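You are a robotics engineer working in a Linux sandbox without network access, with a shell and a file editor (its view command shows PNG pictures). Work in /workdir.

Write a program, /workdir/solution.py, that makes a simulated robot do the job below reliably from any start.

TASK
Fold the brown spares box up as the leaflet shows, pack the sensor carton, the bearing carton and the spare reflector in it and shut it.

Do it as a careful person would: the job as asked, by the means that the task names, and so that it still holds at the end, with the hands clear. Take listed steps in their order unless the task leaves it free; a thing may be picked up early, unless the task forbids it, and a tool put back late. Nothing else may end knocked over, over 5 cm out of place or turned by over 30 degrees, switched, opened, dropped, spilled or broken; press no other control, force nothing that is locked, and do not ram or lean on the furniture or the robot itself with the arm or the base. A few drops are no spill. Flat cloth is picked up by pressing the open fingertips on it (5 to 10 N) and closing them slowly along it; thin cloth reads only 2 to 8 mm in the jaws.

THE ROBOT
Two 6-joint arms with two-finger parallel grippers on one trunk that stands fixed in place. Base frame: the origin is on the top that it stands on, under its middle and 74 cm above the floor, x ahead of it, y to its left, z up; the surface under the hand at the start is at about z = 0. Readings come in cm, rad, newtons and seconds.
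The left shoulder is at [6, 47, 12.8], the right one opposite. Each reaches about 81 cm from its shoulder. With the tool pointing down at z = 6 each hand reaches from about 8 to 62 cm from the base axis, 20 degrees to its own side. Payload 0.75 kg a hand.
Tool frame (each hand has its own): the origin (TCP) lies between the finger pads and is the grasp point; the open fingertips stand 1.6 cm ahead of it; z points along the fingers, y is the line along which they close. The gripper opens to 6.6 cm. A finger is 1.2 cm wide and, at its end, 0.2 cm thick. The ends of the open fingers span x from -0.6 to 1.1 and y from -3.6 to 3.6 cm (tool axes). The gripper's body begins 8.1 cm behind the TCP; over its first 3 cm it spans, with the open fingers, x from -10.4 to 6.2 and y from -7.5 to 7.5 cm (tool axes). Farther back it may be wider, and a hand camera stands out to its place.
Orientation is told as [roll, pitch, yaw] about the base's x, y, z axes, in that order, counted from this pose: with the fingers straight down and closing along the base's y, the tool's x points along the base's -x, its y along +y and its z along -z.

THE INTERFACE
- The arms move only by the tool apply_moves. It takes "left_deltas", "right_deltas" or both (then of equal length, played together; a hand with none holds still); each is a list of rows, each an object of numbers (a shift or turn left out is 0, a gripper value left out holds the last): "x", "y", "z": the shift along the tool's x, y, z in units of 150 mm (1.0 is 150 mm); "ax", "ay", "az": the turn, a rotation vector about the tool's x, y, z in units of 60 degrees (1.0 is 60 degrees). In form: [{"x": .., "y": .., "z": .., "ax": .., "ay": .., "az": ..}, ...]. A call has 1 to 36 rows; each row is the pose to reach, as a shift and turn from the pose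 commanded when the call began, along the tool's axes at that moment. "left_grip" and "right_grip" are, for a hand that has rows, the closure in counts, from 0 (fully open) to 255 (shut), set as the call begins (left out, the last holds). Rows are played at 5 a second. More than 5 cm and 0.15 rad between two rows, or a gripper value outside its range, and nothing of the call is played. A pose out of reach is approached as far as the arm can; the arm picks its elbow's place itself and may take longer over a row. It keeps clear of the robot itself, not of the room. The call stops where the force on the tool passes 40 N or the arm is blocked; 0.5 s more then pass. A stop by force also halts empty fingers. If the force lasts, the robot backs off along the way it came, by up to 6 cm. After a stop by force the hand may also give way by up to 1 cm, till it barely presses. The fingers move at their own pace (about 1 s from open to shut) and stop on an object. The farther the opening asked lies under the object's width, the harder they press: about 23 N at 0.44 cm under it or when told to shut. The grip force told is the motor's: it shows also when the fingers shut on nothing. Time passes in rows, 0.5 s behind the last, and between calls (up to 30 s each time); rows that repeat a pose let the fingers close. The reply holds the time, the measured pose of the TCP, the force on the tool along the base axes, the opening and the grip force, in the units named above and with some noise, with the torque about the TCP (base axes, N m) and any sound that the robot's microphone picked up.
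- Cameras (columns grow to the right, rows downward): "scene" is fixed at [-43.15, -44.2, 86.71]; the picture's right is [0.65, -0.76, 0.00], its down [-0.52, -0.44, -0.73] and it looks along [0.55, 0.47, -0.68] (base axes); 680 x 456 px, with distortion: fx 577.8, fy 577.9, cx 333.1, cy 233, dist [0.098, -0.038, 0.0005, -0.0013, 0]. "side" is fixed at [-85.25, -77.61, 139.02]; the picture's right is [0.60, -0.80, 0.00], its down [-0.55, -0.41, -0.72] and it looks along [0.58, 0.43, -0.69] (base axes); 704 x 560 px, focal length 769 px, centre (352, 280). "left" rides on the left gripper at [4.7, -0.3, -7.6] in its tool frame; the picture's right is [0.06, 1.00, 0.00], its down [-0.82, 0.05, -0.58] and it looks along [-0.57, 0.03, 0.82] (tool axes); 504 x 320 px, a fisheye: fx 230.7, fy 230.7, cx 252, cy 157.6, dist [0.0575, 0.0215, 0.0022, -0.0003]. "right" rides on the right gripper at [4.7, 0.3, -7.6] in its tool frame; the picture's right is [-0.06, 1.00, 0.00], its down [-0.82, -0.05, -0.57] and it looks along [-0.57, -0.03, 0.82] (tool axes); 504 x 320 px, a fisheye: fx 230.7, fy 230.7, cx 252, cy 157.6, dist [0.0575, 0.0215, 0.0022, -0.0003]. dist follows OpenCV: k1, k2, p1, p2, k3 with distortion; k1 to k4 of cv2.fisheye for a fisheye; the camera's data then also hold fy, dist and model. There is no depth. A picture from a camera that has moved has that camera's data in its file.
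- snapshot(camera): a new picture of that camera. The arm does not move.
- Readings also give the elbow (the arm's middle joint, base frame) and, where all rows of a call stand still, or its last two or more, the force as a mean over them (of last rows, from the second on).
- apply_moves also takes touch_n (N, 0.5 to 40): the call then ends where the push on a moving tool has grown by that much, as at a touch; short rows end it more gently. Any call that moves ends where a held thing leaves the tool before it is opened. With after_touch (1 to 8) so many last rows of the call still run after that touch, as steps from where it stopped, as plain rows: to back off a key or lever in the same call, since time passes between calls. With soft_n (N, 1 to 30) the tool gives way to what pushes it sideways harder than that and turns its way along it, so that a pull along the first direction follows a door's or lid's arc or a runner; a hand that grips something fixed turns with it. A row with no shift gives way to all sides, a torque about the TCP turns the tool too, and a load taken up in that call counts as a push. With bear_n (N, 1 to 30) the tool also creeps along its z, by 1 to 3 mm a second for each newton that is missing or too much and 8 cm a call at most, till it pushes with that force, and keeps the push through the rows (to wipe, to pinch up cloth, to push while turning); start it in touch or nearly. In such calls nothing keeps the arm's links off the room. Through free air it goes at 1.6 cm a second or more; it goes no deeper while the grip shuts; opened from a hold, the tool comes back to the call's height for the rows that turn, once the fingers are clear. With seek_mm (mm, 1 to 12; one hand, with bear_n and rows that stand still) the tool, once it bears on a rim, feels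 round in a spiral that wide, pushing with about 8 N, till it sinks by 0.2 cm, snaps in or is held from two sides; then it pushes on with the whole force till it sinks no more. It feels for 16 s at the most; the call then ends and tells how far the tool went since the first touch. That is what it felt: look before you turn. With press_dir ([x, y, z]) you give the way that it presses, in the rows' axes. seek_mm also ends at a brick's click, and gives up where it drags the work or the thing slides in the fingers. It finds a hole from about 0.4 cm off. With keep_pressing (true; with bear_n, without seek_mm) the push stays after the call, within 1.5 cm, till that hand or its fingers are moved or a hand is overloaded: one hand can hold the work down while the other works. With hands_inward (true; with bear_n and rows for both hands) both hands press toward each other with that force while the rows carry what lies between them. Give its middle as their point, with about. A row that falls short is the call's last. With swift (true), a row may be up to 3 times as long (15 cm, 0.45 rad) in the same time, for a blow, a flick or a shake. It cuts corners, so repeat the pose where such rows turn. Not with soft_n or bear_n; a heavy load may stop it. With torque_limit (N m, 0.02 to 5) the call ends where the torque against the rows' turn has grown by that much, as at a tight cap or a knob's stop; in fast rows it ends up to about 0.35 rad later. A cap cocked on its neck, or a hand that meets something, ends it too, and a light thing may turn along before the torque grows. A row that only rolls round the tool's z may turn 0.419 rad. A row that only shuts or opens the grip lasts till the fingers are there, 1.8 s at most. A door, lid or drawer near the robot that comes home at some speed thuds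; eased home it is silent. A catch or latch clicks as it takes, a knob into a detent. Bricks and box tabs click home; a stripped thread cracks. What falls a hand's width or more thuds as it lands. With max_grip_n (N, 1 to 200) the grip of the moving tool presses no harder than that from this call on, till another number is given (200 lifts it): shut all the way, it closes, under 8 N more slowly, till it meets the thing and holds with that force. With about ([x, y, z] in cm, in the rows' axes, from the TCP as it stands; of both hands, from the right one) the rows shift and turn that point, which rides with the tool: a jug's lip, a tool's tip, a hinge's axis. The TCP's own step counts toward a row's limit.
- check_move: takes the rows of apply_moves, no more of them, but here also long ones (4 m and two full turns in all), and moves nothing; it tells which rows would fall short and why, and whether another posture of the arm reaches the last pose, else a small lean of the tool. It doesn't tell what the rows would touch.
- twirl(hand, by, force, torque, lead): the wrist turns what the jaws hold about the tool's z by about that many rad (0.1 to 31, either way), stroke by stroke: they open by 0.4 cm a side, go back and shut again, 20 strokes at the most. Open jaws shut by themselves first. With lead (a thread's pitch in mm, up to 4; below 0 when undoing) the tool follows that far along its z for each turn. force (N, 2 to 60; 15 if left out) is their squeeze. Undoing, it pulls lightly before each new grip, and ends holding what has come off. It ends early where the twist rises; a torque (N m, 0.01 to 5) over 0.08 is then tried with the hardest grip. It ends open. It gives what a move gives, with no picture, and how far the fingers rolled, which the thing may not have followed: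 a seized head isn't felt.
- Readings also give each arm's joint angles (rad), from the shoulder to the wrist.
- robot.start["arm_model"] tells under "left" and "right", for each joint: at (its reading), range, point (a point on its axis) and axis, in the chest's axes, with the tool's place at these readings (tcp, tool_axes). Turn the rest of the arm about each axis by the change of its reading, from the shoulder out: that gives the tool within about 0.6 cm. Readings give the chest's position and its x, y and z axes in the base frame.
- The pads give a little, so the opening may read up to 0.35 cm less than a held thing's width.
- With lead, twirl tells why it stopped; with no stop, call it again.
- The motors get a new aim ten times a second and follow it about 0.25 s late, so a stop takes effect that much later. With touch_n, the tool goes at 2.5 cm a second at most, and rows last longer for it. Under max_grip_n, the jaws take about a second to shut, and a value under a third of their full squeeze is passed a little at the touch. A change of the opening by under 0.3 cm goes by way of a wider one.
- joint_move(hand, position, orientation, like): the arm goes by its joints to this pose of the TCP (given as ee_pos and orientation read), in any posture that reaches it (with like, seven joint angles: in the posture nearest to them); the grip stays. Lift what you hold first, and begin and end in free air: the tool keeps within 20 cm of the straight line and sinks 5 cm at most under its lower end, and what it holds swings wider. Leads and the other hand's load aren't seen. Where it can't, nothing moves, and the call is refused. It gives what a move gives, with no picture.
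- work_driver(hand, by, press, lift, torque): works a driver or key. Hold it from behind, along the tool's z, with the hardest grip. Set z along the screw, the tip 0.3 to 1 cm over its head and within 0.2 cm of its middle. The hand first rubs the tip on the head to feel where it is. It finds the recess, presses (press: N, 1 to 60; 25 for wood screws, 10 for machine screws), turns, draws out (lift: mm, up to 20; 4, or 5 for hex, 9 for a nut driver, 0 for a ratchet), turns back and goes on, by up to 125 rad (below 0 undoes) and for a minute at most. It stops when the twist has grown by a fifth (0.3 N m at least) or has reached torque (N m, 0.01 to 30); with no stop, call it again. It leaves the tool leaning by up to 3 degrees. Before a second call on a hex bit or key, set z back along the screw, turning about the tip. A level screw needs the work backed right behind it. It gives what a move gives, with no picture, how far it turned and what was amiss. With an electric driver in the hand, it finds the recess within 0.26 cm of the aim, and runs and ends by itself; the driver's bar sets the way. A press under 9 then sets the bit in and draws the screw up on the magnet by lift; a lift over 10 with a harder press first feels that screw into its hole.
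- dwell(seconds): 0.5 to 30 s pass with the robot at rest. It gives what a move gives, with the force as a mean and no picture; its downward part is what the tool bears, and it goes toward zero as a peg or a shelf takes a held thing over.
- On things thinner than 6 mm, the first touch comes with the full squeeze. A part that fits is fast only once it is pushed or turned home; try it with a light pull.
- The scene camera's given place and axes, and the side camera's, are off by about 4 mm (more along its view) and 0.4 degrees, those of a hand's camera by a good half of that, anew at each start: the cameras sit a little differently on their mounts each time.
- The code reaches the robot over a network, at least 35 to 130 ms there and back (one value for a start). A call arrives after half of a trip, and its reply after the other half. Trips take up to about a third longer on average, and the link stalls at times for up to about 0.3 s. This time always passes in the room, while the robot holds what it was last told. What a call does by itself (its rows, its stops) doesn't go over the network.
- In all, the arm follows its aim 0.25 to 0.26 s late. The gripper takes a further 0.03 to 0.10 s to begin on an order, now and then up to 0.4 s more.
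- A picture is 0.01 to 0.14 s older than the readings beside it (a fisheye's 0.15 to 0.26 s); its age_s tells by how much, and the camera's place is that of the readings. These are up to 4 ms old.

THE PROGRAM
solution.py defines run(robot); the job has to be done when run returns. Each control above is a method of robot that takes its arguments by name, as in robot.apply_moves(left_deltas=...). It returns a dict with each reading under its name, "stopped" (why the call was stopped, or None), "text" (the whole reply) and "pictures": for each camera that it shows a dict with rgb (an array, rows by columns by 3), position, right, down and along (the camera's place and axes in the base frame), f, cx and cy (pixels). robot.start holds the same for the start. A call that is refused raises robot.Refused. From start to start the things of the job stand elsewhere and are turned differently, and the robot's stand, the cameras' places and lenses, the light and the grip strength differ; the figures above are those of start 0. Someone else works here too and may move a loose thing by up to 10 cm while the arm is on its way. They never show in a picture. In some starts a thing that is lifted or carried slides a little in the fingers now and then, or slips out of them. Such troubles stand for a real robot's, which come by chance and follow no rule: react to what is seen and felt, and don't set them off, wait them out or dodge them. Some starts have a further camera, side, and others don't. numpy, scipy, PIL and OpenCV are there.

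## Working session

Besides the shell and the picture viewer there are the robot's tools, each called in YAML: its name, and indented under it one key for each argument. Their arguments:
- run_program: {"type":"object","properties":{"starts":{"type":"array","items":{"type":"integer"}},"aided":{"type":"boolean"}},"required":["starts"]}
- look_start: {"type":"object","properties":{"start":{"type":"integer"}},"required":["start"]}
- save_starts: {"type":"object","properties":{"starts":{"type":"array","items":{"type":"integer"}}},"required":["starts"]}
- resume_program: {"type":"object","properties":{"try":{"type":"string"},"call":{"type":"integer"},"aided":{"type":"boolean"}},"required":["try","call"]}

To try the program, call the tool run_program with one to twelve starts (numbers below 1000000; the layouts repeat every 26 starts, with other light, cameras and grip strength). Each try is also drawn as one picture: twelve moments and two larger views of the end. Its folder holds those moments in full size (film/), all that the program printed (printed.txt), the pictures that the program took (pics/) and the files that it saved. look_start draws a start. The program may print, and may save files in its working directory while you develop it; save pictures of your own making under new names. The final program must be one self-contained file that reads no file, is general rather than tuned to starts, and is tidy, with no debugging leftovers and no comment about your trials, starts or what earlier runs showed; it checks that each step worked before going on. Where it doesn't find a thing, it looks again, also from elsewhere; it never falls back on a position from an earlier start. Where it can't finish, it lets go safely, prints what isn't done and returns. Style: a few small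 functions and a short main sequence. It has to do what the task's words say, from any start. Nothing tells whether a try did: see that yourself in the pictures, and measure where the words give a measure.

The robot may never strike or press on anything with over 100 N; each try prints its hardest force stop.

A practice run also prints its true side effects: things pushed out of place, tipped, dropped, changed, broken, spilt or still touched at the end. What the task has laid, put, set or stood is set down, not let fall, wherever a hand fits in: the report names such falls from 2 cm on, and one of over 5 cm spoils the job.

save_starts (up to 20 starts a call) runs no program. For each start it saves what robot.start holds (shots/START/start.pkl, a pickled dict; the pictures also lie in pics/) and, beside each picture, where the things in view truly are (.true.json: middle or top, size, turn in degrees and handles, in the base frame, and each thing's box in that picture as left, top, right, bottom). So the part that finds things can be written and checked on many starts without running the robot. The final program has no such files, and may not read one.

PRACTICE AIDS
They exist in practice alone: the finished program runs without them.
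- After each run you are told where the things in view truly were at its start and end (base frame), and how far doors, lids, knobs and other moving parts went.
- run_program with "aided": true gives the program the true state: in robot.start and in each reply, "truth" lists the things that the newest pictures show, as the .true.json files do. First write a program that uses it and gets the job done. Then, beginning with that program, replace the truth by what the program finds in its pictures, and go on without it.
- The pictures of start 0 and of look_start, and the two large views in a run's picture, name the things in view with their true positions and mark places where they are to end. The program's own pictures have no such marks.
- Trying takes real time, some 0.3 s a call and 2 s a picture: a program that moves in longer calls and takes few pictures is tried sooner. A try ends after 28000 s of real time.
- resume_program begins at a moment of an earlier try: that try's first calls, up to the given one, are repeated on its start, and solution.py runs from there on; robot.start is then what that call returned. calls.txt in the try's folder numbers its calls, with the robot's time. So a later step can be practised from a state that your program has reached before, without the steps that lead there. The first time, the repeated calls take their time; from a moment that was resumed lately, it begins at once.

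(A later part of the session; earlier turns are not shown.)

```bash
cd /workdir && cat src/e_fold.py
```

```text
# ---------------------------------------------------------------------------------------------- getting ready
# Work places (x, y, yaw) at which both arms reach the part of the box that is being worked on.

FLAT_PLACE, EAR_PLACE, FRONT_PLACE = (16.5, -17.5, 0), (20.2, -16.8, 0), (18, -13, 0)
TURN_PLACE, TIP_PLACE = (14.5, -18.5, -12), (10.5, -18.5, -65)
BACK_PLACE, PACK_PLACE = (18, 0, 0), (19.5, -6.7, 0)
SIDES, WINGS = [('side', 1), ('side', -1)], [('wing', 1), ('wing', -1)]
EARS = [('front ear', 1), ('back ear', 1), ('back ear', -1), ('front ear', -1)]
ANY_ANGLE, PRESS, UPRIGHT = np.arange(0, 101, 4), 12, 88


def find_blank(job):
    """Finds the flat blank with the scene camera, or else with the help of the right hand's camera."""
    belief, pictures = job.belief, [job.picture()]
    belief.state[:3] = FLAT_PLACE
    for y in (-28, -12, None):
        state, spread = belief.state.copy(), belief.spread.copy()
        belief.search(pictures, np.arange(-180, 180, 5))
        belief.doubt(slice(0, 3), [1.5, 1.5, 5])
        agree, share = belief.fit(pictures)
        if agree > 50 and share > 0.75:
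            return
        belief.state, belief.spread = state, spread
        if y:
            pictures = [job.view(job.right, pose([18, y, 24], rz(90)), 20), job.picture()]
    raise Failed('the blank was not found')


def calibrate(job, views):
    """Learns the joint offsets and camera mounts from pictures of the blank, which must lie still meanwhile."""
    find_blank(job)
    belief = job.belief
    state, spread = belief.state.copy(), belief.spread.copy()
    shares = []
    for hand in job.right, job.left:
        pictures = [job.view(hand, goal) for goal in views[hand.side]]
        hand.park()
        if not belief.state[MOUNT[hand.side]].any():
            any(belief.seat_camera(picture) for picture in pictures)
        shares += [belief.fit([picture], (40, 28, 16, 8, 4, 3))[1] for picture in pictures]
    scene = job.picture()
    found, _, _, wrong = find_edges(scene, belief.camera(scene), belief.state, 2)
    if min(shares) > 0.65 and wrong < 0.2 * len(found):
        return True
    belief.state, belief.spread = state, spread


def is_at(job, place, within=(1.2, 1.2, 4)):
    return (np.abs(job.place() - place) < within).all()


def slide_blank(job):
    """Slides the flat blank to its work place under a fingertip of each hand."""
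    job.left.park()
    job.look(job.right, np.array([2, -2, 15]), rz(90))
    if is_at(job, FLAT_PLACE, (1.2, 1.2, 5)):
        return True
    start = job.place()
    end = FLAT_PLACE + np.clip(FLAT_PLACE - start, -2.5, 2.5) * Z  # the soft arms trail in the turn
    front = min(([-6, 16], [0, 16], [6, 16], [11, 11]), key=lambda p: np.linalg.norm(job.at([*p, 0])[0] - [20, 5, 0]))
    back = max(([0, -7], [6, -7]), key=lambda p: -abs(job.at([*p, 0])[0][0] - 19))
    spots = {job.left: np.r_[front, CARD], job.right: np.r_[back, CARD]}
    lean = {job.right: rx(5), job.left: next((rx(-a) for a in (5, 12, 20) if all(
        job.left.reaches(pose(job.at(spots[job.left] + 8 * Z, place=p)[0], rx(-a)), 0.15) for p in (start, end))), rx(-28))}

    def on(hand, share, height=0, force=0):
        here, ahead = (job.at(spots[hand], place=start + s * (end - start))[0] for s in (share, share + 0.01))
        pull = (ahead - here) / (np.linalg.norm(ahead - here) + 1e-3) * (share > 0)
        return pose(here + height * Z, lean[hand], push=force * (0.4 * pull - Z))

    job.right.go(on(job.right, 0, 8), gap=0)
    job.left.go(on(job.left, 0, 8), gap=0)
    job.move({hand: [on(hand, 0, 1)] for hand in spots})
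    job.move({hand: [on(hand, 0, 0, 1), on(hand, 0, 0, 5)] for hand in spots}, step=0.4)
    job.move({hand: [on(hand, share, 0, 5) for share in np.linspace(0.1, 1, 10)] for hand in spots}, step=0.7)
    job.move({hand: [on(hand, 1, 0), on(hand, 1, 8)] for hand in spots})
    job.belief.state[:3] = end


# ---------------------------------------------------------------------------------------------- folding

def look_at_floor(job, unsure=()):
    job.look(job.right, np.array([0, -3, 15]), rz(90), dict.fromkeys(unsure, ANY_ANGLE))


def hold_down(job, hand, spot, R, force):
    """Presses the shut fingertips on a spot of the box."""
    hand.over(job.at(spot + Z, R), spot[2] + 9, gap=0)
    hand.go(job.at(spot, R, push=-2 * Z), job.at(spot, R, push=-force * Z), step=0.4)


class Pinch:
    """The right hand astride a side's crease: its inner finger holds the floor down, the outer one folds."""

    def __init__(self, job, s):
        self.job, self.hand, self.s, self.foot, self.level = job, job.right, s, np.array([7.65 * s, 0, CARD]), 0

    def pose(self, roll, gap, down=0.0, inward=0.0, shift=0):
        R = ry(self.s * (self.level - roll)) @ rz(90)
        return self.job.at(self.foot + shift, R, self.s * gap / 2, -down * Z - inward * self.s * X)

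    def finger(self, which):
        """Where the inner (1) or the outer (-1) fingertip is."""
        return self.job.in_box(self.hand.tip(which * self.s))

    def bear(self):
        """Presses the inner finger on the card, and corrects the card's height if the force is far off."""
        hand = self.hand
        hand.go(self.pose(0, OPEN, PRESS), step=0.3, turn=0.02)
        self.foot[2] += 0.6 * (hand.load - np.clip(hand.load, PRESS, PRESS + 8)) * hand.softness()

    def seat(self):
        """Feels for the bench with the outer finger, then presses the inner one on the card beside it."""
        hand, beyond = self.hand, OPEN * self.s * X - CARD * Z
        hand.go(*(self.pose(-7, -OPEN, shift=beyond + height * Z) for height in (7, 1)), gap=OPEN, squeeze=9)
        hand.settle()
        hand.go(self.pose(-7, -OPEN, 3, shift=beyond), step=0.4)
        bench = self.finger(-1)[2]
        self.foot[2] = bench + CARD
        hand.go(self.pose(0, OPEN, shift=0.3 * Z), self.pose(0, OPEN), self.pose(0, OPEN, PRESS), step=0.3)
        self.foot = self.finger(1)
        for gain in 1, 0.7:
            self.level += gain * np.degrees((self.finger(-1)[2] - bench) / OPEN)
            self.bear()

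    def step_in(self, distance):
        """Sets the inner finger back from the crease, toward which it has crept."""
        self.hand.go(self.pose(0, OPEN), self.pose(0, OPEN, shift=0.3 * Z), step=0.3)
        self.foot[0] -= self.s * distance
        self.hand.go(self.pose(0, OPEN, shift=0.3 * Z), self.pose(0, OPEN), step=0.3)
        self.bear()

    def stroke(self, rest, give, squeeze, roll):
        """Nips the side, which stands at the angle rest, and rolls it up. Tells whether it stayed in the jaws."""
        hand, clamp = self.hand, rest > 33
        gap = 0.8 if clamp else 4.8 * cos(rest) + 0.6
        least = max(gap - give, 0)
        hand.go(*(self.pose(0, g, PRESS) for g in np.linspace(hand.gap, gap, int((hand.gap - gap) / 1.2) + 3)),
                *[self.pose(0, gap, PRESS, 3)] * 3, gap=least, squeeze=squeeze)
        gap = hand.gap
        if gap < least + (0.1 if clamp else 0.3):
            return rest > 20 and not clamp  # the outer finger has slid under a steep side, which can be clamped now
        hand.go(*(self.pose(a, gap, PRESS, 3) for a in np.r_[0, np.linspace(0, roll, 8)]), turn=0.06)
        self.job.wait(8 if clamp else 3)
        gap = hand.gap
        if gap < least + 0.1:
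            return False
        if clamp:
            hand.go(*(self.pose(a, gap, 6) for a in np.linspace(roll, 0, 6)))
            return True
        for opening in min(gap + 0.9, OPEN), OPEN:
            hand.go(*[self.pose(roll, opening, 6)] * 2, gap=opening, squeeze=squeeze)
        hand.go(*(self.pose(a, OPEN, 6) for a in np.linspace(roll, 0, 4)[1:]))
        if not rest and gap < 5.35:
            self.step_in(5.8 - gap)
        self.bear()
        return True

    def leave(self):
        tip, R, _ = self.hand.goal()
        self.hand.go((tip + 0.7 * Z, R, np.zeros(6)))
        self.hand.go(*[self.hand.goal()] * 4, self.pose(0, OPEN, shift=7 * Z - self.s * X), gap=OPEN)


def fold_side(job, side):
    """Folds up a side in ever larger strokes, since it springs back after each."""
    look_at_floor(job, [side])
    if job.angle(side) > 73:
        return True
    if side[1] < 0:
        carry(job, EAR_PLACE)
    pinch = Pinch(job, side[1])
    pinch.seat()
    for needed_below, *stroke in (14, 0, 1, 9, 13), (18, 5, 2, 9, 44), (28, 23, 2.5, 14, 44), (90, 39, 1, 20, 54):
        if job.angle(side) < needed_below and not pinch.stroke(*stroke):
            break
    else:
        job.expect({side: 78})
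    pinch.leave()


def carry(job, *places):
    """Slides the box through these places by its far side."""
    if not is_at(job, places[-1]):
        grip, R = np.array([8.9, 0, 2.8]), ry(6) @ rz(90)
        job.right.over(job.at(grip, R), 9, gap=3.5)
        job.right.grip(0)
        job.right.go(*(job.at(grip, R, place=place) for leg in zip((job.place(), *places), places)
                       for place in np.linspace(*leg, 5)[1:]), step=1, turn=0.05)
        job.belief.state[:3] = places[-1]
        job.right.grip(3.5)
        look_at_floor(job)
    return is_at(job, places[-1])


def fold_ear(job, fold):
    """Clamps an ear and twists it inward, while the left hand holds the blank down."""
    look_at_floor(job)
    hand, sx, sy = job.right, fold[1], PANELS[fold][1][1]
    most, rest = 151, 88
    spot = np.array([7 if fold == EARS[-1] else -6.5, 16.5, 0.4])
    if np.linalg.norm(job.in_box(job.left.tip()) - spot) > 3:
        hand.go(job.at([0, -8, 14], rz(60)))
        hold_down(job, job.left, spot, rx(-30), 10)

    def on(angle, height=0, down=1):
        tip = [sx * (8.65 - 3.5 * sin(angle)), sy * (7.8 + 3.5 * cos(angle)), 2.6 + height]
        return job.at(tip, rz(sx * sy * (angle - 90)), push=-down * Z)

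    if sx * sy > 0:
        hand.go(job.at([0, -2, 11], rz(0)))
    hand.go(on(job.angle(fold), 5, 0), on(job.angle(fold), 0, 0), gap=4)
    hand.grip(0)
    if hand.gap < 0.1:
        raise Failed('the ear was missed')
    hand.go(*(on(angle) for angle in np.linspace(job.angle(fold), most, 16)))
    job.wait(8)
    held = hand.gap > 0.1
    job.expect({fold: rest if held else rest / 2})
    hand.go(*(on(angle) for angle in np.linspace(most, rest, 5)))
    hand.go(*[on(rest, 0, 0)] * 3, on(rest, 6, 0), gap=3)
    return held


def tipped(job, grip, crease, angle, down=0.0, place=None, R=np.eye(3)):
    """The pose of a hand that holds the box at grip, when the box is tipped about a crease of its floor."""
    hinge = np.array([0, crease, CARD / 2])
    return job.at(hinge + rx(angle) @ (grip - hinge), rx(angle) @ R, push=-down * min(1, 0.3 + abs(angle) / 15) * Z, place=place)


def crease_front(job):
    """Breaks the front wall's crease by taking an ear, squaring its side and tipping the box forward."""
    job.left.park()
    look_at_floor(job, ['front'])
    if job.angle('front') > 18:
        return True
    carry(job, TURN_PLACE, TIP_PLACE)
    hand, grip, R = job.right, np.array([-4.7, 7.8, 2]), ry(2)
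    hand.over(job.at(grip + [-0.5, 0, 0.8], ry(-10)), 9, gap=3)
    hand.grip(0)
    hand.go(*(tipped(job, grip, 8.15, angle, 7, R=R) for angle in np.linspace(0, -52, 11)))
    job.wait(8)
    hand.go(*(tipped(job, grip, 8.15, angle, 3, R=R) for angle in np.linspace(-46, 0, 9)))
    hand.go(*[job.at(grip, R)] * 3, job.at(grip + 7.5 * Z), gap=3)
    job.expect({'front': 26})


def spoke(angle):
    """The direction that rises by this angle from the box's +y."""
    return np.array([0, cos(angle), sin(angle)])


def hold_side(job, s):
    """Clamps a side so that it stands upright, and presses the box to the bench."""
    hand, grip, R = job.right, np.array([8.65 * s, -2.5, 1.8]), ry(-10 * s) @ rx(26) @ rz(90)
    hand.go(job.at(grip + [0, -3, 7], R), job.at(grip + [s, -2, 4], R), job.at(grip + 0.3 * s * X, R), gap=5)
    hand.go(*[job.at(grip, R)] * 6, gap=0)
    hand.go(job.at(grip, R, push=-10 * Z))


def leave_side(job):
    tip, R, _ = job.right.goal()
    job.right.go(*[(tip, R, np.zeros(6))] * 3, gap=4)
    job.right.back_off(8)


def roll_front(job):
    """Raises the front wall, rolls its top and the inner wall over the ears and squeezes them together."""
    hand, job.clicks = job.left, 0
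    foot, top, rim = np.array([[0, 8.15, 0.15], [0, 8.1, 4.95], [0, 7.45, 4.95]])

    def finger(tip, lean, gap, push=(0, 0, 0)):
        return job.at(tip, rx(-lean), -gap / 2, push)

    def under_edge(angle):
        return foot + 10.2 * spoke(angle) - 1.8 * Z

    job.right.over(job.at([0, -12, 12], rx(26) @ rz(90)), 12)
    job.look(hand, np.array([0, 20, 16]), rx(-10) @ rz(-90), {'front': ANY_ANGLE})
    rest = max(job.angle('front') - 3, 21)
    hand.go(job.at([0, 24, 14], rx(-28)), gap=0)
    hold_side(job, 1)
    hand.go(*(finger(under_edge(rest) + shift, 28, 0) for shift in ([0, 2.5, 5], [0, 1.2, 1], [0, 0.5, 0])))
    hand.go(*(finger(under_edge(a), 28, 0, 2 * spoke(a + 90) - 2 * cos(a) * spoke(a)) for a in np.linspace(rest, 52, 5)), step=0.8)
    hand.go(*(finger(under_edge(54), 28, gap, 2 * spoke(150)) for gap in (0, 1.2, 2.4, 3.6, 4.6, 5.2, 5.2)), gap=5.2)
    hand.go(*(finger(foot + 8.4 * spoke(a), 28, 5.2, 2 * spoke(a + 100)) for a in np.linspace(54, 88, 5)), step=0.8)
    hand.go(*(finger(top + 4 * spoke(a), 28, 5.2, 5 * spoke(a + 90) - Y) for a in range(100, 173, 6)), step=0.2)
    leave_side(job)
    hold_side(job, -1)
    job.wait(2)
    leave_side(job)
    job.right.go(job.at([0, -15, 15], rx(10) @ rz(90)))
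    hand.go(finger(top + 4 * spoke(172), 4, 5.2, -5 * Z - Y))
    for angles in (175, 190), (200, 210), (220, 230), (240, 250):
        gaps = [1.1 - 3.3 * cos(a) + 0.6 * (a < 195) for a in angles]
        hand.go(*(finger(rim + 3.3 * spoke(a), 4, gap, -5 * Z) for a, gap in zip(angles, gaps)), step=0.4, gap=gaps[-1])
    hand.go(*(finger([0, 8.3 - gap, 0.9], 2, gap, -3 * Z) for gap in (1.6, 1.2, 1.1, 1.1)), gap=0)
    for _ in range(30):
        job.wait(10)
        if hand.gap < 0.92:
            break
    job.wait(8)
    rolled = 0.6 < hand.gap < 0.92
    hand.go(*[job.at([0, 7.9, 1.3], rx(-2))] * 4, job.at([0, 7.9, 9], rx(-2)), gap=OPEN)
    if rolled:
        job.expect({'front': 90, 'top': 80, 'inner': 100, **dict.fromkeys(SIDES + EARS, 89)})
    return rolled


def latch_front(job):
    """Presses on the wall top till both tabs are heard to click into their slots."""
    hand, R = job.left, rx(-10) @ rz(-90)
    job.look(hand, np.array([0, 12, 16]), R)
    hand.go(job.at([0, 7.6, 7], R), gap=0)
    for force in 3, 8, 14:
        if job.clicks < 2:
            hand.go(*[job.at([0, 7.6, 5.1], R, push=-force * Z)] * 5, step=0.4)
    hand.go(job.at([0, 8, 10], R))
    return job.clicks >= 2


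def fold_back(job):
    """Folds the back wall by taking the box by its front wall and standing it on its back."""
    hand, grip = job.right, np.array([0, 7.8, 2.2])
    job.left.park()
    look_at_lid(job)
    if job.angle('back') > 24:
        return True
    hand.go(job.at(grip + 14 * Z), job.at(grip), gap=4)
    hand.grip(0, rows=5)
    if not 0.5 < hand.gap < 1.4:
        raise Failed('the front wall was missed')
    hand.go(*(tipped(job, grip, -8.15, angle) for angle in (8, 16, 24)), tipped(job, grip, -8.15, 24, 0, BACK_PLACE), step=1)
    job.belief.state[:3] = BACK_PLACE
    hand.go(*(tipped(job, grip, -8.15, angle, 4) for angle in np.linspace(24, 96, 10)))
    job.wait(8)
    hand.go(*(tipped(job, grip, -8.15, angle) for angle in np.linspace(84, 20, 7)))
    job.belief.state[:3] = PACK_PLACE
    job.expect({'back': 36})
    hand.go(tipped(job, grip, -8.15, 10), tipped(job, grip, -8.15, 0), step=1)
    hand.go(*[job.at(grip)] * 3, job.at(grip + 18 * Z), gap=4)


def look_at_lid(job, unsure=()):
    job.look(job.right, np.array([0, -10, 22]), rz(90), dict.fromkeys(('back', *unsure), ANY_ANGLE))


def steady_box(job):
    """Holds the box by the left fingertips on its floor."""
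    spot = np.array([0, 0.3, CARD])
    if np.linalg.norm(job.in_box(job.left.tip()) - spot) > 2:
        job.left.over(job.at(spot + 9 * Z, rx(-30)), 9, gap=0)
        hold_down(job, job.left, spot, rx(-30), 10)


def along_lid(distance, slope, x=0.0):
    """A point of the back wall and lid, which rise in line from the floor's back crease."""
    return np.array([x, -8.15, CARD / 2]) + distance * spoke(180 - slope)


def behind_lid(job, edge, slope, depth, R, finger, room=0):
    """The pose with a finger behind a point (distance, x) of the lid's far edge, and that deep under it."""
    return job.at(along_lid(edge[0], slope, edge[1]) - [0, CARD / 2 + room, depth], R, finger)


def raise_lid(job, edge, depth, R, finger, lean=0):
    """Lifts the lid upright by its far edge with the rear one of the open fingers."""
    steady_box(job)
    slope = job.angle('back')
    job.right.over(behind_lid(job, edge, slope, 3, ry(lean) @ R, finger, 1.5), 22, gap=2 * abs(finger))
    job.right.go(*(behind_lid(job, edge, slope, depth, ry(lean) @ R, finger)
                   for slope, depth, lean in np.linspace((slope, 3, lean), (UPRIGHT, depth, 0), 8)), step=1)


def clamp_lid(job, rear):
    """Shuts the jaws on the lid, while the rear finger stays where it is."""
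    hand = job.right
    tip, R, wrench = hand.goal()
    hand.go(*((tip + rear * way * R @ Y, R, wrench) for way in (0, 0.5, 1.1, 1.7, 2.1, 2.1, 2.1)), gap=0)
    if hand.gap < 0.1:
        raise Failed('the lid was missed')


def fold_wing(job, wing):
    """Clamps a wing of the upright lid and twists it inward; the hand leans away as it nears the lid."""
    look_at_lid(job)
    hand, s, most, rest = job.right, wing[1], 138, 78

    def on(angle, height=0):
        R = rz(90 + s * (angle - 90))
        return job.at(along_lid(16.9 + height, UPRIGHT, 8.25 * s) + 2.9 * R @ X, R @ ry(min(0.3 * angle, 12)))

    raise_lid(job, (18.3, 11.15 * s), 1.4, rz(90 - 90 * s), -2.25 * s, -10)
    clamp_lid(job, -s)
    hand.go(*(on(angle) for angle in np.linspace(10, most, 14)))
    job.wait(8)
    job.expect({wing: rest})
    hand.go(*(on(angle) for angle in np.linspace(most, rest, 6)))
    hand.go(*[on(rest)] * 5, on(rest, 7), gap=3)
    look_at_lid(job, [wing])
    return job.angle(wing) > 50


def crimp_wing(job, wing):
    """Squeezes a wing toward the upright lid, so far that it springs back to a right angle."""
    look_at_lid(job)
    hand, s = job.right, wing[1]

    def astride(yaw, gap, force):
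        R = rx(yaw / 4) @ rz(-s * yaw)
        return job.at(along_lid(16.6, 86, 4.8 * s) - CARD / 2 * Y + 0.6 * s * R @ X, R, -gap / 2, force * (0.4 * Y - s * X))

    edge, R = (24.1, 5.8 * s), rx(11) @ rz(-45 * s)
    raise_lid(job, edge, 7.5, R, -OPEN / 2)
    for yaw, gap, force in (45, 5.1, 1), (36, 4.1, 1.5), (25, 3, 1.5), (16, 1.95, 1):
        hand.go(astride(yaw, gap + 0.5, force))
        hand.grip(gap, rows=2)
    job.wait(8)
    held = hand.squeeze > 1
    job.expect({wing: 88 if held else 80})
    hand.go(astride(45, OPEN, 0), gap=OPEN)
    hand.go(*(behind_lid(job, edge, *stage, R, -OPEN / 2, 1) for stage in np.linspace((UPRIGHT, 7.5), (30, 2), 7)), step=1.5)
    look_at_lid(job, [wing])
    return held and job.angle(wing) > 83


def fold_flap(job):
    """Clamps the flap of the upright lid and bends it by laying the lid back."""
    look_at_lid(job)
    hand = job.right

    def on(slope, angle, height=0):
        R = rx(90 - slope - angle)
        return job.at(along_lid(20.1, slope) + (1.2 + height) * R @ Z, R)

    raise_lid(job, (24.1, 0), 2.8, rz(0), -2.25)
    clamp_lid(job, -1)
    hand.go(*(on(*angles) for angles in np.linspace((UPRIGHT, 0), (10, 135), 16)), step=1.5)
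    job.wait(8)
    job.expect({'flap': 76})
    hand.go(on(20, 100), on(30, 76))
    hand.go(*[on(30, 76)] * 4, on(30, 76, 8), gap=4)
    look_at_lid(job, ['flap'])
    return job.angle('flap') > 55
```

```bash
cd /workdir && cat src/a_arm.py src/b_hand.py src/g_main.py src/z_dev.py
```

```text
"""Folds the spares box as its leaflet shows, packs the three spares and shuts the lid.

Lengths are in cm, forces in N, joint angles in rad and all other angles in degrees.
"""
import re
from collections import namedtuple
from contextlib import suppress
from itertools import product

import cv2
import numpy as np
from scipy.spatial.transform import Rotation

X, Y, Z = np.eye(3)
DOWN = np.diag([-1.0, 1.0, -1.0])


class Failed(Exception):
    """A step didn't work out."""


def cos(a):
    return np.cos(np.radians(a))


def sin(a):
    return np.sin(np.radians(a))


def turned(vector):
    return cv2.Rodrigues(np.asarray(vector, float))[0]


def turn_of(R):
    return Rotation.from_matrix(R).as_rotvec()


def rx(a):
    return turned(np.radians(a) * X)


def ry(a):
    return turned(np.radians(a) * Y)


def rz(a):
    return turned(np.radians(a) * Z)


# ---------------------------------------------------------------------------------------------- the arms

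SHOULDER = {'left': np.array([6.0, 47.0, 12.8]), 'right': np.array([6.0, -47.0, 12.8])}
UPPER, BEND, FORE, HAND = np.hypot(6, 30), np.arctan2(6, 30), 30.0, 19.97
LOWEST, HIGHEST = np.array([-3, -1.78, 0.3, -3, 0.1, -3.05]), np.array([3, 1.2, 3.05, 3, 2.17, 3.05])
TIP, OPEN = np.array([0.3, 0.0, 1.6]), 6.6
STIFFNESS = np.array([65, 180, 130, 65, 125, 10.0])
SAG, FRICTION, LOAD_FRICTION, PLAY = np.array([[0, 13.7, 6.4, 31, 21.7, 0], [4.5, 1.9, 0, 3.4, 2, 5.6],
                                               [0, 7.1, 9.6, 7.4, 5.9, 0], [3, 0, 0, 6, 3, 2]]) / 1000


def links(q):
    """Upper arm, forearm, tool axes and joint axes at these joint angles."""
    waist = turned(q[0] * Z)
    elbow = waist @ turned((q[1] + q[2]) * Y)
    rolled = elbow @ turned(q[3] * Z)
    R = rolled @ turned(q[4] * Y) @ turned(q[5] * Z)
    axes = np.array([Z, waist @ Y, waist @ Y, elbow @ Z, rolled @ Y, R @ Z])
    return UPPER * waist @ turned((q[1] + BEND) * Y) @ Z, FORE * elbow @ Z, R, axes


def forward(side, q):
    upper, fore, R, _ = links(q)
    return SHOULDER[side] + upper + fore + HAND * R @ Z, R


def inverse(side, p, R):
    wrist = p - HAND * R @ Z - SHOULDER[side]
    fold = np.arccos(np.clip((wrist @ wrist - UPPER ** 2 - FORE ** 2) / (2 * UPPER * FORE), -1, 1))
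    waist = np.arctan2(wrist[1], wrist[0])
    lean = np.arctan2(np.hypot(*wrist[:2]), wrist[2]) - np.arctan2(FORE * np.sin(fold), UPPER + FORE * np.cos(fold))
    M = (turned(waist * Z) @ turned((lean + fold) * Y)).T @ R
    return np.array([waist, lean - BEND, fold + BEND, np.arctan2(M[1, 2], M[0, 2]),
                     np.arccos(np.clip(M[2, 2], -1, 1)), np.arctan2(M[2, 1], -M[2, 0])])


def lead(q, way, wrench):
    """How far the soft joints must be aimed past q to stand there, moving this way and pushing so."""
    upper, fore, R, axes = links(q)
    beyond = np.outer([1, 1, 0, 0, 0, 0], upper), np.outer([1, 1, 1, 0, 0, 0], fore)
    weight = (np.cross(beyond[0] / 30 + beyond[1] / 31.5 + R @ [-0.03, 0, 0.214], -Z) * axes).sum(1)
    torque = np.cross(axes, sum(beyond) + R @ (HAND * Z + TIP)) @ wrench[:3] / 100 + axes @ wrench[3:]
    return torque / STIFFNESS - SAG * weight + way * (PLAY + FRICTION + LOAD_FRICTION * np.abs(weight))


def pose(tip, R=np.eye(3), finger=0.0, push=(0, 0, 0)):
    """A pose of the fingertips' middle, turned by R from straight down, with the wrench it exerts.

    The point that stands at tip and pushes lies finger cm along the tool's y."""
    R = R @ DOWN
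    return np.array(tip, float) - finger * R @ Y, R, np.r_[push, np.cross(finger * R @ Y, push) / 100]


def between(a, b, share):
    return a[0] + share * (b[0] - a[0]), a[1] @ turned(share * turn_of(a[1].T @ b[1])), a[2] + share * (b[2] - a[2])


class Hand:
    """One arm. Poses are true ones: its joint offsets, sag and friction are made up for."""

    def __init__(self, job, side):
        self.job, self.side, self.way, self.wrench = job, side, np.zeros(6), np.zeros(6)
        self.read(job.robot.start)
        self.aim, self.q = (self.told[0] + 0.55 * Z, self.told[1]), self.joints()

    def read(self, reply):
        R = Rotation.from_euler('xyz', reply[self.side + '_orientation']).as_matrix() @ DOWN
        self.told = np.array(reply[self.side + '_ee_pos'], float), R
        self.gap, self.squeeze = reply[self.side + '_opening'], reply[self.side + '_grasp_force']
        self.load = reply[self.side + '_force'][2]

    def joints(self):
        return inverse(self.side, *self.told) - PLAY * self.way

    def offset(self):
        return self.job.belief.state[OFFSET[self.side]]

    def tip(self, finger=0):
        """Where the middle of the fingertips is, or (+1, -1) one of them."""
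        p, R = forward(self.side, self.joints() + self.offset())
        return p + R @ (TIP + finger * self.gap / 2 * Y)

    def goal(self):
        p, R = forward(self.side, self.q + self.offset())
        return p + R @ TIP, R, self.wrench

    def solve(self, goal):
        return inverse(self.side, goal[0] - goal[1] @ TIP, goal[1]) - self.offset()

    def reaches(self, goal, margin=0.0):
        q = self.solve(goal)
        return ((LOWEST + margin < q) & (q < HIGHEST - margin)).all()

    def near(self, tip, R):
        """The free pose at tip, drawn toward the middle of the arm's range as far as it takes to reach it."""
        out = (tip - SHOULDER[self.side]) * [1, 1, 0]
        pull = out * (35 / np.linalg.norm(out) - 1)
        goals = [(tip + share * pull, R, np.zeros(6)) for share in np.linspace(0, 1, 30)]
        return next((goal for goal in goals if self.reaches(goal, 0.02)), goals[0])

    def rows(self, goals):
        """The rows of one call that lead through these poses."""
        (p0, R0), rows = self.aim, []
        for goal in goals:
            q = self.solve(goal)
            self.way, self.q, self.wrench = np.clip(self.way + (q - self.q) / 0.004, -1, 1), q, goal[2]
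            p, R = forward(self.side, q + lead(q, self.way, self.wrench))
            shift, turn = p - self.aim[0], turn_of(self.aim[1].T @ R)
            share = 1 / max(1, np.linalg.norm(shift) / 4.8, np.linalg.norm(turn) / 0.145)
            self.aim = p, R = self.aim[0] + share * shift, self.aim[1] @ turned(share * turn)
            row = np.r_[R0.T @ (p - p0) / 15, turn_of(R0.T @ R) / np.radians(60)]
            rows.append(dict(zip(('x', 'y', 'z', 'ax', 'ay', 'az'), row.tolist())))
        return rows

    def settle(self, load=0.0):
        """Works out from the readings what the motors aim at, in free air or borne up by a load."""
        self.q, self.wrench = self.joints(), np.zeros(6)
        self.aim = forward(self.side, self.q + lead(self.q, self.way, np.r_[-load * Z, 0, 0, 0]))

    def softness(self):
        """How far the fingertips yield upward per newton."""
        free, pressed = (forward(self.side, self.q + lead(self.q, 0, np.r_[f * Z, 0, 0, 0]))[0] for f in (0, 1))
        return (pressed - free)[2]

    def go(self, *goals, **how):
        """Moves through the poses; a long roll takes the way round that the wrist allows."""
        goals = list(goals or [self.goal()])
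        q = self.solve(goals[0])
        if abs(q[5] - self.q[5]) > 2:
            goals.insert(0, ((self.goal()[0] + goals[0][0]) / 2, links((q + self.q) / 2)[2], self.wrench))
        return self.job.move({self: goals}, **how)

    def grip(self, gap, squeeze=200, rows=4):
        """Opens or shuts the jaws where they are."""
        self.go(*[self.goal()] * rows, gap=gap, squeeze=squeeze)

    def feel_down(self, goal, step):
        """Sinks to the pose in small steps. Tells whether it got there before it bore on something."""
        start = self.goal()
        for share in np.linspace(0, 1, int(np.linalg.norm(goal[0] - start[0]) / step) + 2)[1:]:
            self.go(between(start, goal, share))
            if self.load > 6:
                return False
        return True

    def back_off(self, distance, **how):
        tip, R, _ = self.goal()
        self.go(self.near(tip - distance * R @ Z, R), **how)

    def over(self, goal, height, **how):
        """Travels at this height at least to above the pose, and down to it."""
        ends = [self.near(np.r_[tip[:2], max(tip[2], height)], R) for tip, R, _ in (self.goal(), goal)]
        if self.goal()[0][2] < height - 1:
            self.go(ends[0])
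        self.go(ends[1], goal, **how)

    def park(self):
        if np.linalg.norm(self.goal()[0] - PARK[self.side][0]) > 4:
            self.over(PARK[self.side], 20)
            self.settle()


PARK = {'left': pose([32, 45, 22]), 'right': pose([27, -40, 24], rz(20))}


# ---------------------------------------------------------------------------------------------- the job

FIRST_VIEWS = {'right': [pose([17, -22, 15], rz(90)), pose([14, -16, 15], rz(10))],
               'left': [pose([18, 2, 15], rx(-10) @ rz(-90)), pose([16, -3, 15], rx(-22) @ rz(-10))]}
MORE_VIEWS = {'right': [pose([22, -18, 14], rz(165)), pose([23, -14, 6], ry(-30) @ rz(90)),
                        pose([11, -22, 6], ry(30) @ rz(90)), pose([22, -14, 12], rz(-60))],
              'left': [pose([22, -2, 12], rx(-10) @ rz(-165)), pose([16, -7, 7], rx(-5) @ rz(-30)),
                       pose([15, -2, 8], rx(-28))]}


def let_go(job):
    """Sets down a spare that is held, opens the hands, draws them back and parks them."""
    def set_down_load(hand):
        tip, R, _ = hand.goal()
        if hand is job.left and hand.gap > 3 and hand.squeeze > 5:
            hand.feel_down((np.r_[tip[:2], 0.5], R, np.zeros(6)), 0.3)

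    retreats = (set_down_load, lambda hand: hand.back_off(0.6), lambda hand: hand.grip(min(hand.gap + 1.5, OPEN) * (hand.gap > 0.1)),
                lambda hand: hand.back_off(6), Hand.settle, Hand.park, Hand.park)
    for retreat, hand in product(retreats, (job.right, job.left)):
        with suppress(Failed, job.robot.Refused):
            retreat(hand)


def persist(job, step, *arguments):
    """Repeats a step till it finds its work done, and tells whether it came to that."""
    for _ in range(3 if step is shut_lid else 10):
        try:
            if step(job, *arguments):
                return True
        except (Failed, job.robot.Refused):
            let_go(job)
    return False


def clear_hands(job):
    job.left.park()
    job.right.park()
    return True


STEPS = [('finding the blank', clear_hands), ('finding the blank', calibrate, FIRST_VIEWS),
         ('placing the blank', slide_blank), ('placing the blank', calibrate, MORE_VIEWS),
         *(('the sides', fold_side, side) for side in SIDES),
         ('the ears', carry, EAR_PLACE), *(('the ears', fold_ear, ear) for ear in EARS),
         ('the front wall', crease_front), ('the front wall', carry, TURN_PLACE, FRONT_PLACE),
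         ('the front wall', roll_front), ('the front wall', latch_front), ('the back wall', fold_back),
         *(('the wings', step, wing) for wing in WINGS for step in (fold_wing, crimp_wing)), ('the flap', fold_flap),
         *((f'packing the {name}', pack, spare) for name, spare in SPARES.items()),
         ('shutting the lid', shut_lid), ('clearing the hands', clear_hands)]


def run(robot):
    job = Job(robot)
    for i, (_, *step) in enumerate(STEPS):
        if not persist(job, *step):
            let_go(job)
            print('Not done:', ', '.join(dict.fromkeys(name for name, *_ in STEPS[i:])))
            return


# ======== development add-on
import pickle, sys, time, traceback
np.set_printoptions(precision=2, suppress=True, linewidth=250)
_log = open('log.txt', 'w'); _dat = open('dat.pkl', 'wb'); _lk = open('looks.pkl', 'wb'); _raw = open('raw.pkl', 'wb')
def LOG(*a): print(*a, file=_log, flush=True)
SH = {'left side': ('S+', ('side', 1)), 'right side': ('S-', ('side', -1)), 'left front ear': ('FE+', ('front ear', 1)), 'right front ear': ('FE-', ('front ear', -1)), 'left back ear': ('BE+', ('back ear', 1)), 'right back ear': ('BE-', ('back ear', -1)), 'front wall': ('FW', 'front'), 'wall top': ('WT', 'top'), 'inner wall': ('IW', 'inner'), 'back wall': ('BW', 'back'), 'lid': ('LID', 'lid'), 'left lid wing': ('W+', ('wing', 1)), 'right lid wing': ('W-', ('wing', -1)), 'lid flap': ('FL', 'flap')}
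class D: calls = 0; T = {}; shown = {}; box = None; job = None; items = {}
def note(rep):
    for t in rep.get('truth') or []:
        if t['name'][17:] in SH and 'now' in t: D.T[SH[t['name'][17:]][0]] = t['now']
        elif t['name'] == 'brown spares box':
            yaw = t['yaw'] % 360 - 180; D.T['t'] = t['tilt']; D.box = np.r_[t['centre'][:2] + (rz(yaw) @ Y)[:2] * 8.15 * (1 - cos(t['tilt'])) * (1 if D.T.get('FW', 0) > 80 else -1), yaw]
        elif t['name'] in ('sensor carton', 'bearing carton', 'spare reflector', 'leaflet', 'spares tray'): D.items[t['name']] = (*t['centre'], t['yaw'], t['tilt'])
class Proxy:
    def __init__(s, r): s.r, s.start, s.Refused = r, r.start, r.Refused; note(r.start)
    def __getattr__(s, n):
        def f(**k):
            fr = [x for x in traceback.extract_stack()[:-1] if x.name not in ('go', 'move', 'wait', 'over', 'grip', 'back_off', '<lambda>', '<listcomp>')][-1]
            try: rep = getattr(s.r, n)(**k)
            except s.Refused as e: LOG('!! REFUSED', fr.name, fr.lineno, e); raise
            D.calls += 1; note(rep); D.at = f'{fr.name}:{fr.lineno}'
            if n == 'apply_moves': D.hands = [h for h in ('left', 'right') if h + '_deltas' in k]
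            return rep
        return f
_take = Job.take
def take(s, rep):
    _take(s, rep); o = []
    for h in getattr(D, 'hands', []):
        a = getattr(s, h); pickle.dump((D.calls, h, a.aim, a.told, a.way, a.wrench, rep[h + '_force'], rep[h + '_torque'], rep['stopped']), _raw); _raw.flush(); B = rz(-s.place()[2]); f = lambda v, n=1: ','.join(f'{x:.{n}f}' for x in v)
        o.append(f"{h[0]} {f(s.in_box(a.tip()))} e{f(B @ (a.tip() - a.goal()[0]))} F{f(B @ rep[h + '_force'], 0)} w{a.gap:.2f}/{a.squeeze:.0f}")
    if D.box is not None and np.abs((D.box - D.shown.get('box', 0)) / [.25, .25, 1.5]).max() > 1: o.append('box ' + ','.join(f'{x:.1f}' for x in D.box)); D.shown['box'] = D.box
    for k, v in D.T.items():
        if abs(v - D.shown.get(k, 0)) > 1.6: o.append(f'{k}={v:.0f}'); D.shown[k] = v
    for k, v in D.items.items():
        if np.abs((np.array(v) - D.shown.get(k, 0)) / [.3, .3, .3, 4, 4]).max() > 1: o.append(f'{k.replace("spares ", "")[:3]}{v}'.replace(' ', '')); D.shown[k] = np.array(v)
    LOG(' ', D.calls, D.at, *o)
    for l in rep['text'].split('\n'):
        if l and not l.startswith(('time_s', 'left_', 'right_', 'chest', 'left joints', 'right joints', 'stops so')): LOG('!!', D.calls, D.at, l[:130])
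    return rep
Job.take = take
_pic = Job.picture
def pic(s, hand=None):
    p = _pic(s, hand); p['call'] = D.calls; p['way'] = hand.way.copy() if hand else None; p['true'] = (D.box, dict(D.T), dict(D.items))
    pickle.dump(('pic', {k: cv2.imencode('.png', v)[1] if k == 'rgb' else v for k, v in p.items() if k != 'kinds'}, s.belief.state.copy()), _lk); _lk.flush()
    return p
Job.picture = pic
_fit = Belief.fit
def fit(s, pictures, *a):
    D.fit = r = _fit(s, pictures, *a)
    if sys._getframe(1).f_code.co_name != 'track': LOG('C', pictures[0]['name'], r[0], round(r[1], 2), s.state[:3] - (0 if D.box is None else D.box), (s.state[OFFSET.get(pictures[0]['name'], SLACK)] * 1000).round(), (s.state[SLACK] * 1000).round())
    return r
Belief.fit = fit
_track = Belief.track
def track(s, pictures, unsure, *a):
    pickle.dump(('track', [p['call'] for p in pictures], unsure, s.state.copy(), s.spread.copy()), _lk); _lk.flush()
    ok = _track(s, pictures, unsure, *a); T = dict(D.T); T['BW'] = T.get('BW', 0) - T.get('t', 0)
    LOG('V', D.calls, 'ok' if ok else 'LOST', D.fit[0], round(D.fit[1], 2), s.state[:3].round(1), '' if D.box is None else (s.state[:3] - D.box).round(1), *(f'{n}={s.state[FOLD[k]]:.0f}' + (f'/{T.get(n, 0):.0f}' if D.T else '') for n, k in [*SH.values(), ('t', 'floor')] if k in unsure or D.T and abs(s.state[FOLD[k]] - T.get(n, 0)) > 4))
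    return ok
Belief.track = track
_init = Failed.__init__
def finit(s, *a):
    D.fails = getattr(D, 'fails', 0) + 1
    if D.fails > MAXFAIL: raise SystemExit
    LOG('!! FAILED', D.calls, *[str(x)[:60] for x in a], [f'{x.name}:{x.lineno}' for x in traceback.extract_stack()[-5:-1]]); _init(s, *a)
Failed.__init__ = finit
MAXFAIL = 8
def run(robot):
    try: _run(robot)
    except SystemExit: LOG('## CUT')
def _run(robot):
    D.job = job = Job(Proxy(robot)); first = 0
    if RESUME:
        first, D.calls, job.belief.state, job.belief.spread, hands, extra, D.T = pickle.loads(RESUME); job.__dict__.update(extra); D.shown = dict(D.T)
        for h, d in zip((job.left, job.right), hands): h.__dict__.update(d)
    if 'experiment' in globals(): return experiment(job)
    for i, (name, *step) in list(enumerate(STEPS + [('end', lambda job: True)]))[first:]:
        pickle.dump((i, D.calls, job.belief.state, job.belief.spread, [{k: v for k, v in h.__dict__.items() if k != 'job'} for h in (job.left, job.right)], {k: v for k, v in job.__dict__.items() if k not in ('robot', 'belief', 'left', 'right')}, D.T), _dat); _dat.flush()
        LOG('#', i, D.calls, step[0].__name__, str(step[1:])[:20], time.strftime('%H:%M:%S'))
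        if i >= UNTIL: return
        D.n = 0
        def once(job, *a, f=step[0]):
            D.n += 1
            if D.n > (10 if f in (fold_side, slide_blank) else 3 if f is shut_lid else 5): raise SystemExit
            return f(job, *a)
        if not persist(job, once, *step[1:]):
            LOG('## GAVE UP'); let_go(job); print('Not done:', name); return
_spot = spot_spare
def spot_spare(job, picture, spare, *a):
    r = _spot(job, picture, spare, *a); n = [k for k in SPARES if SPARES[k] == spare][0]; t = D.items.get(n); p = 90 if 'bear' in n else 180
    LOG('S', D.calls, picture['name'], n[:3], None if r is None else r.round(1), '' if r is None or t is None else f'err {(r[:2] - t[:2]).round(1)} {(r[3] - t[3] + p / 2) % p - p / 2:.0f}')
    return r
```

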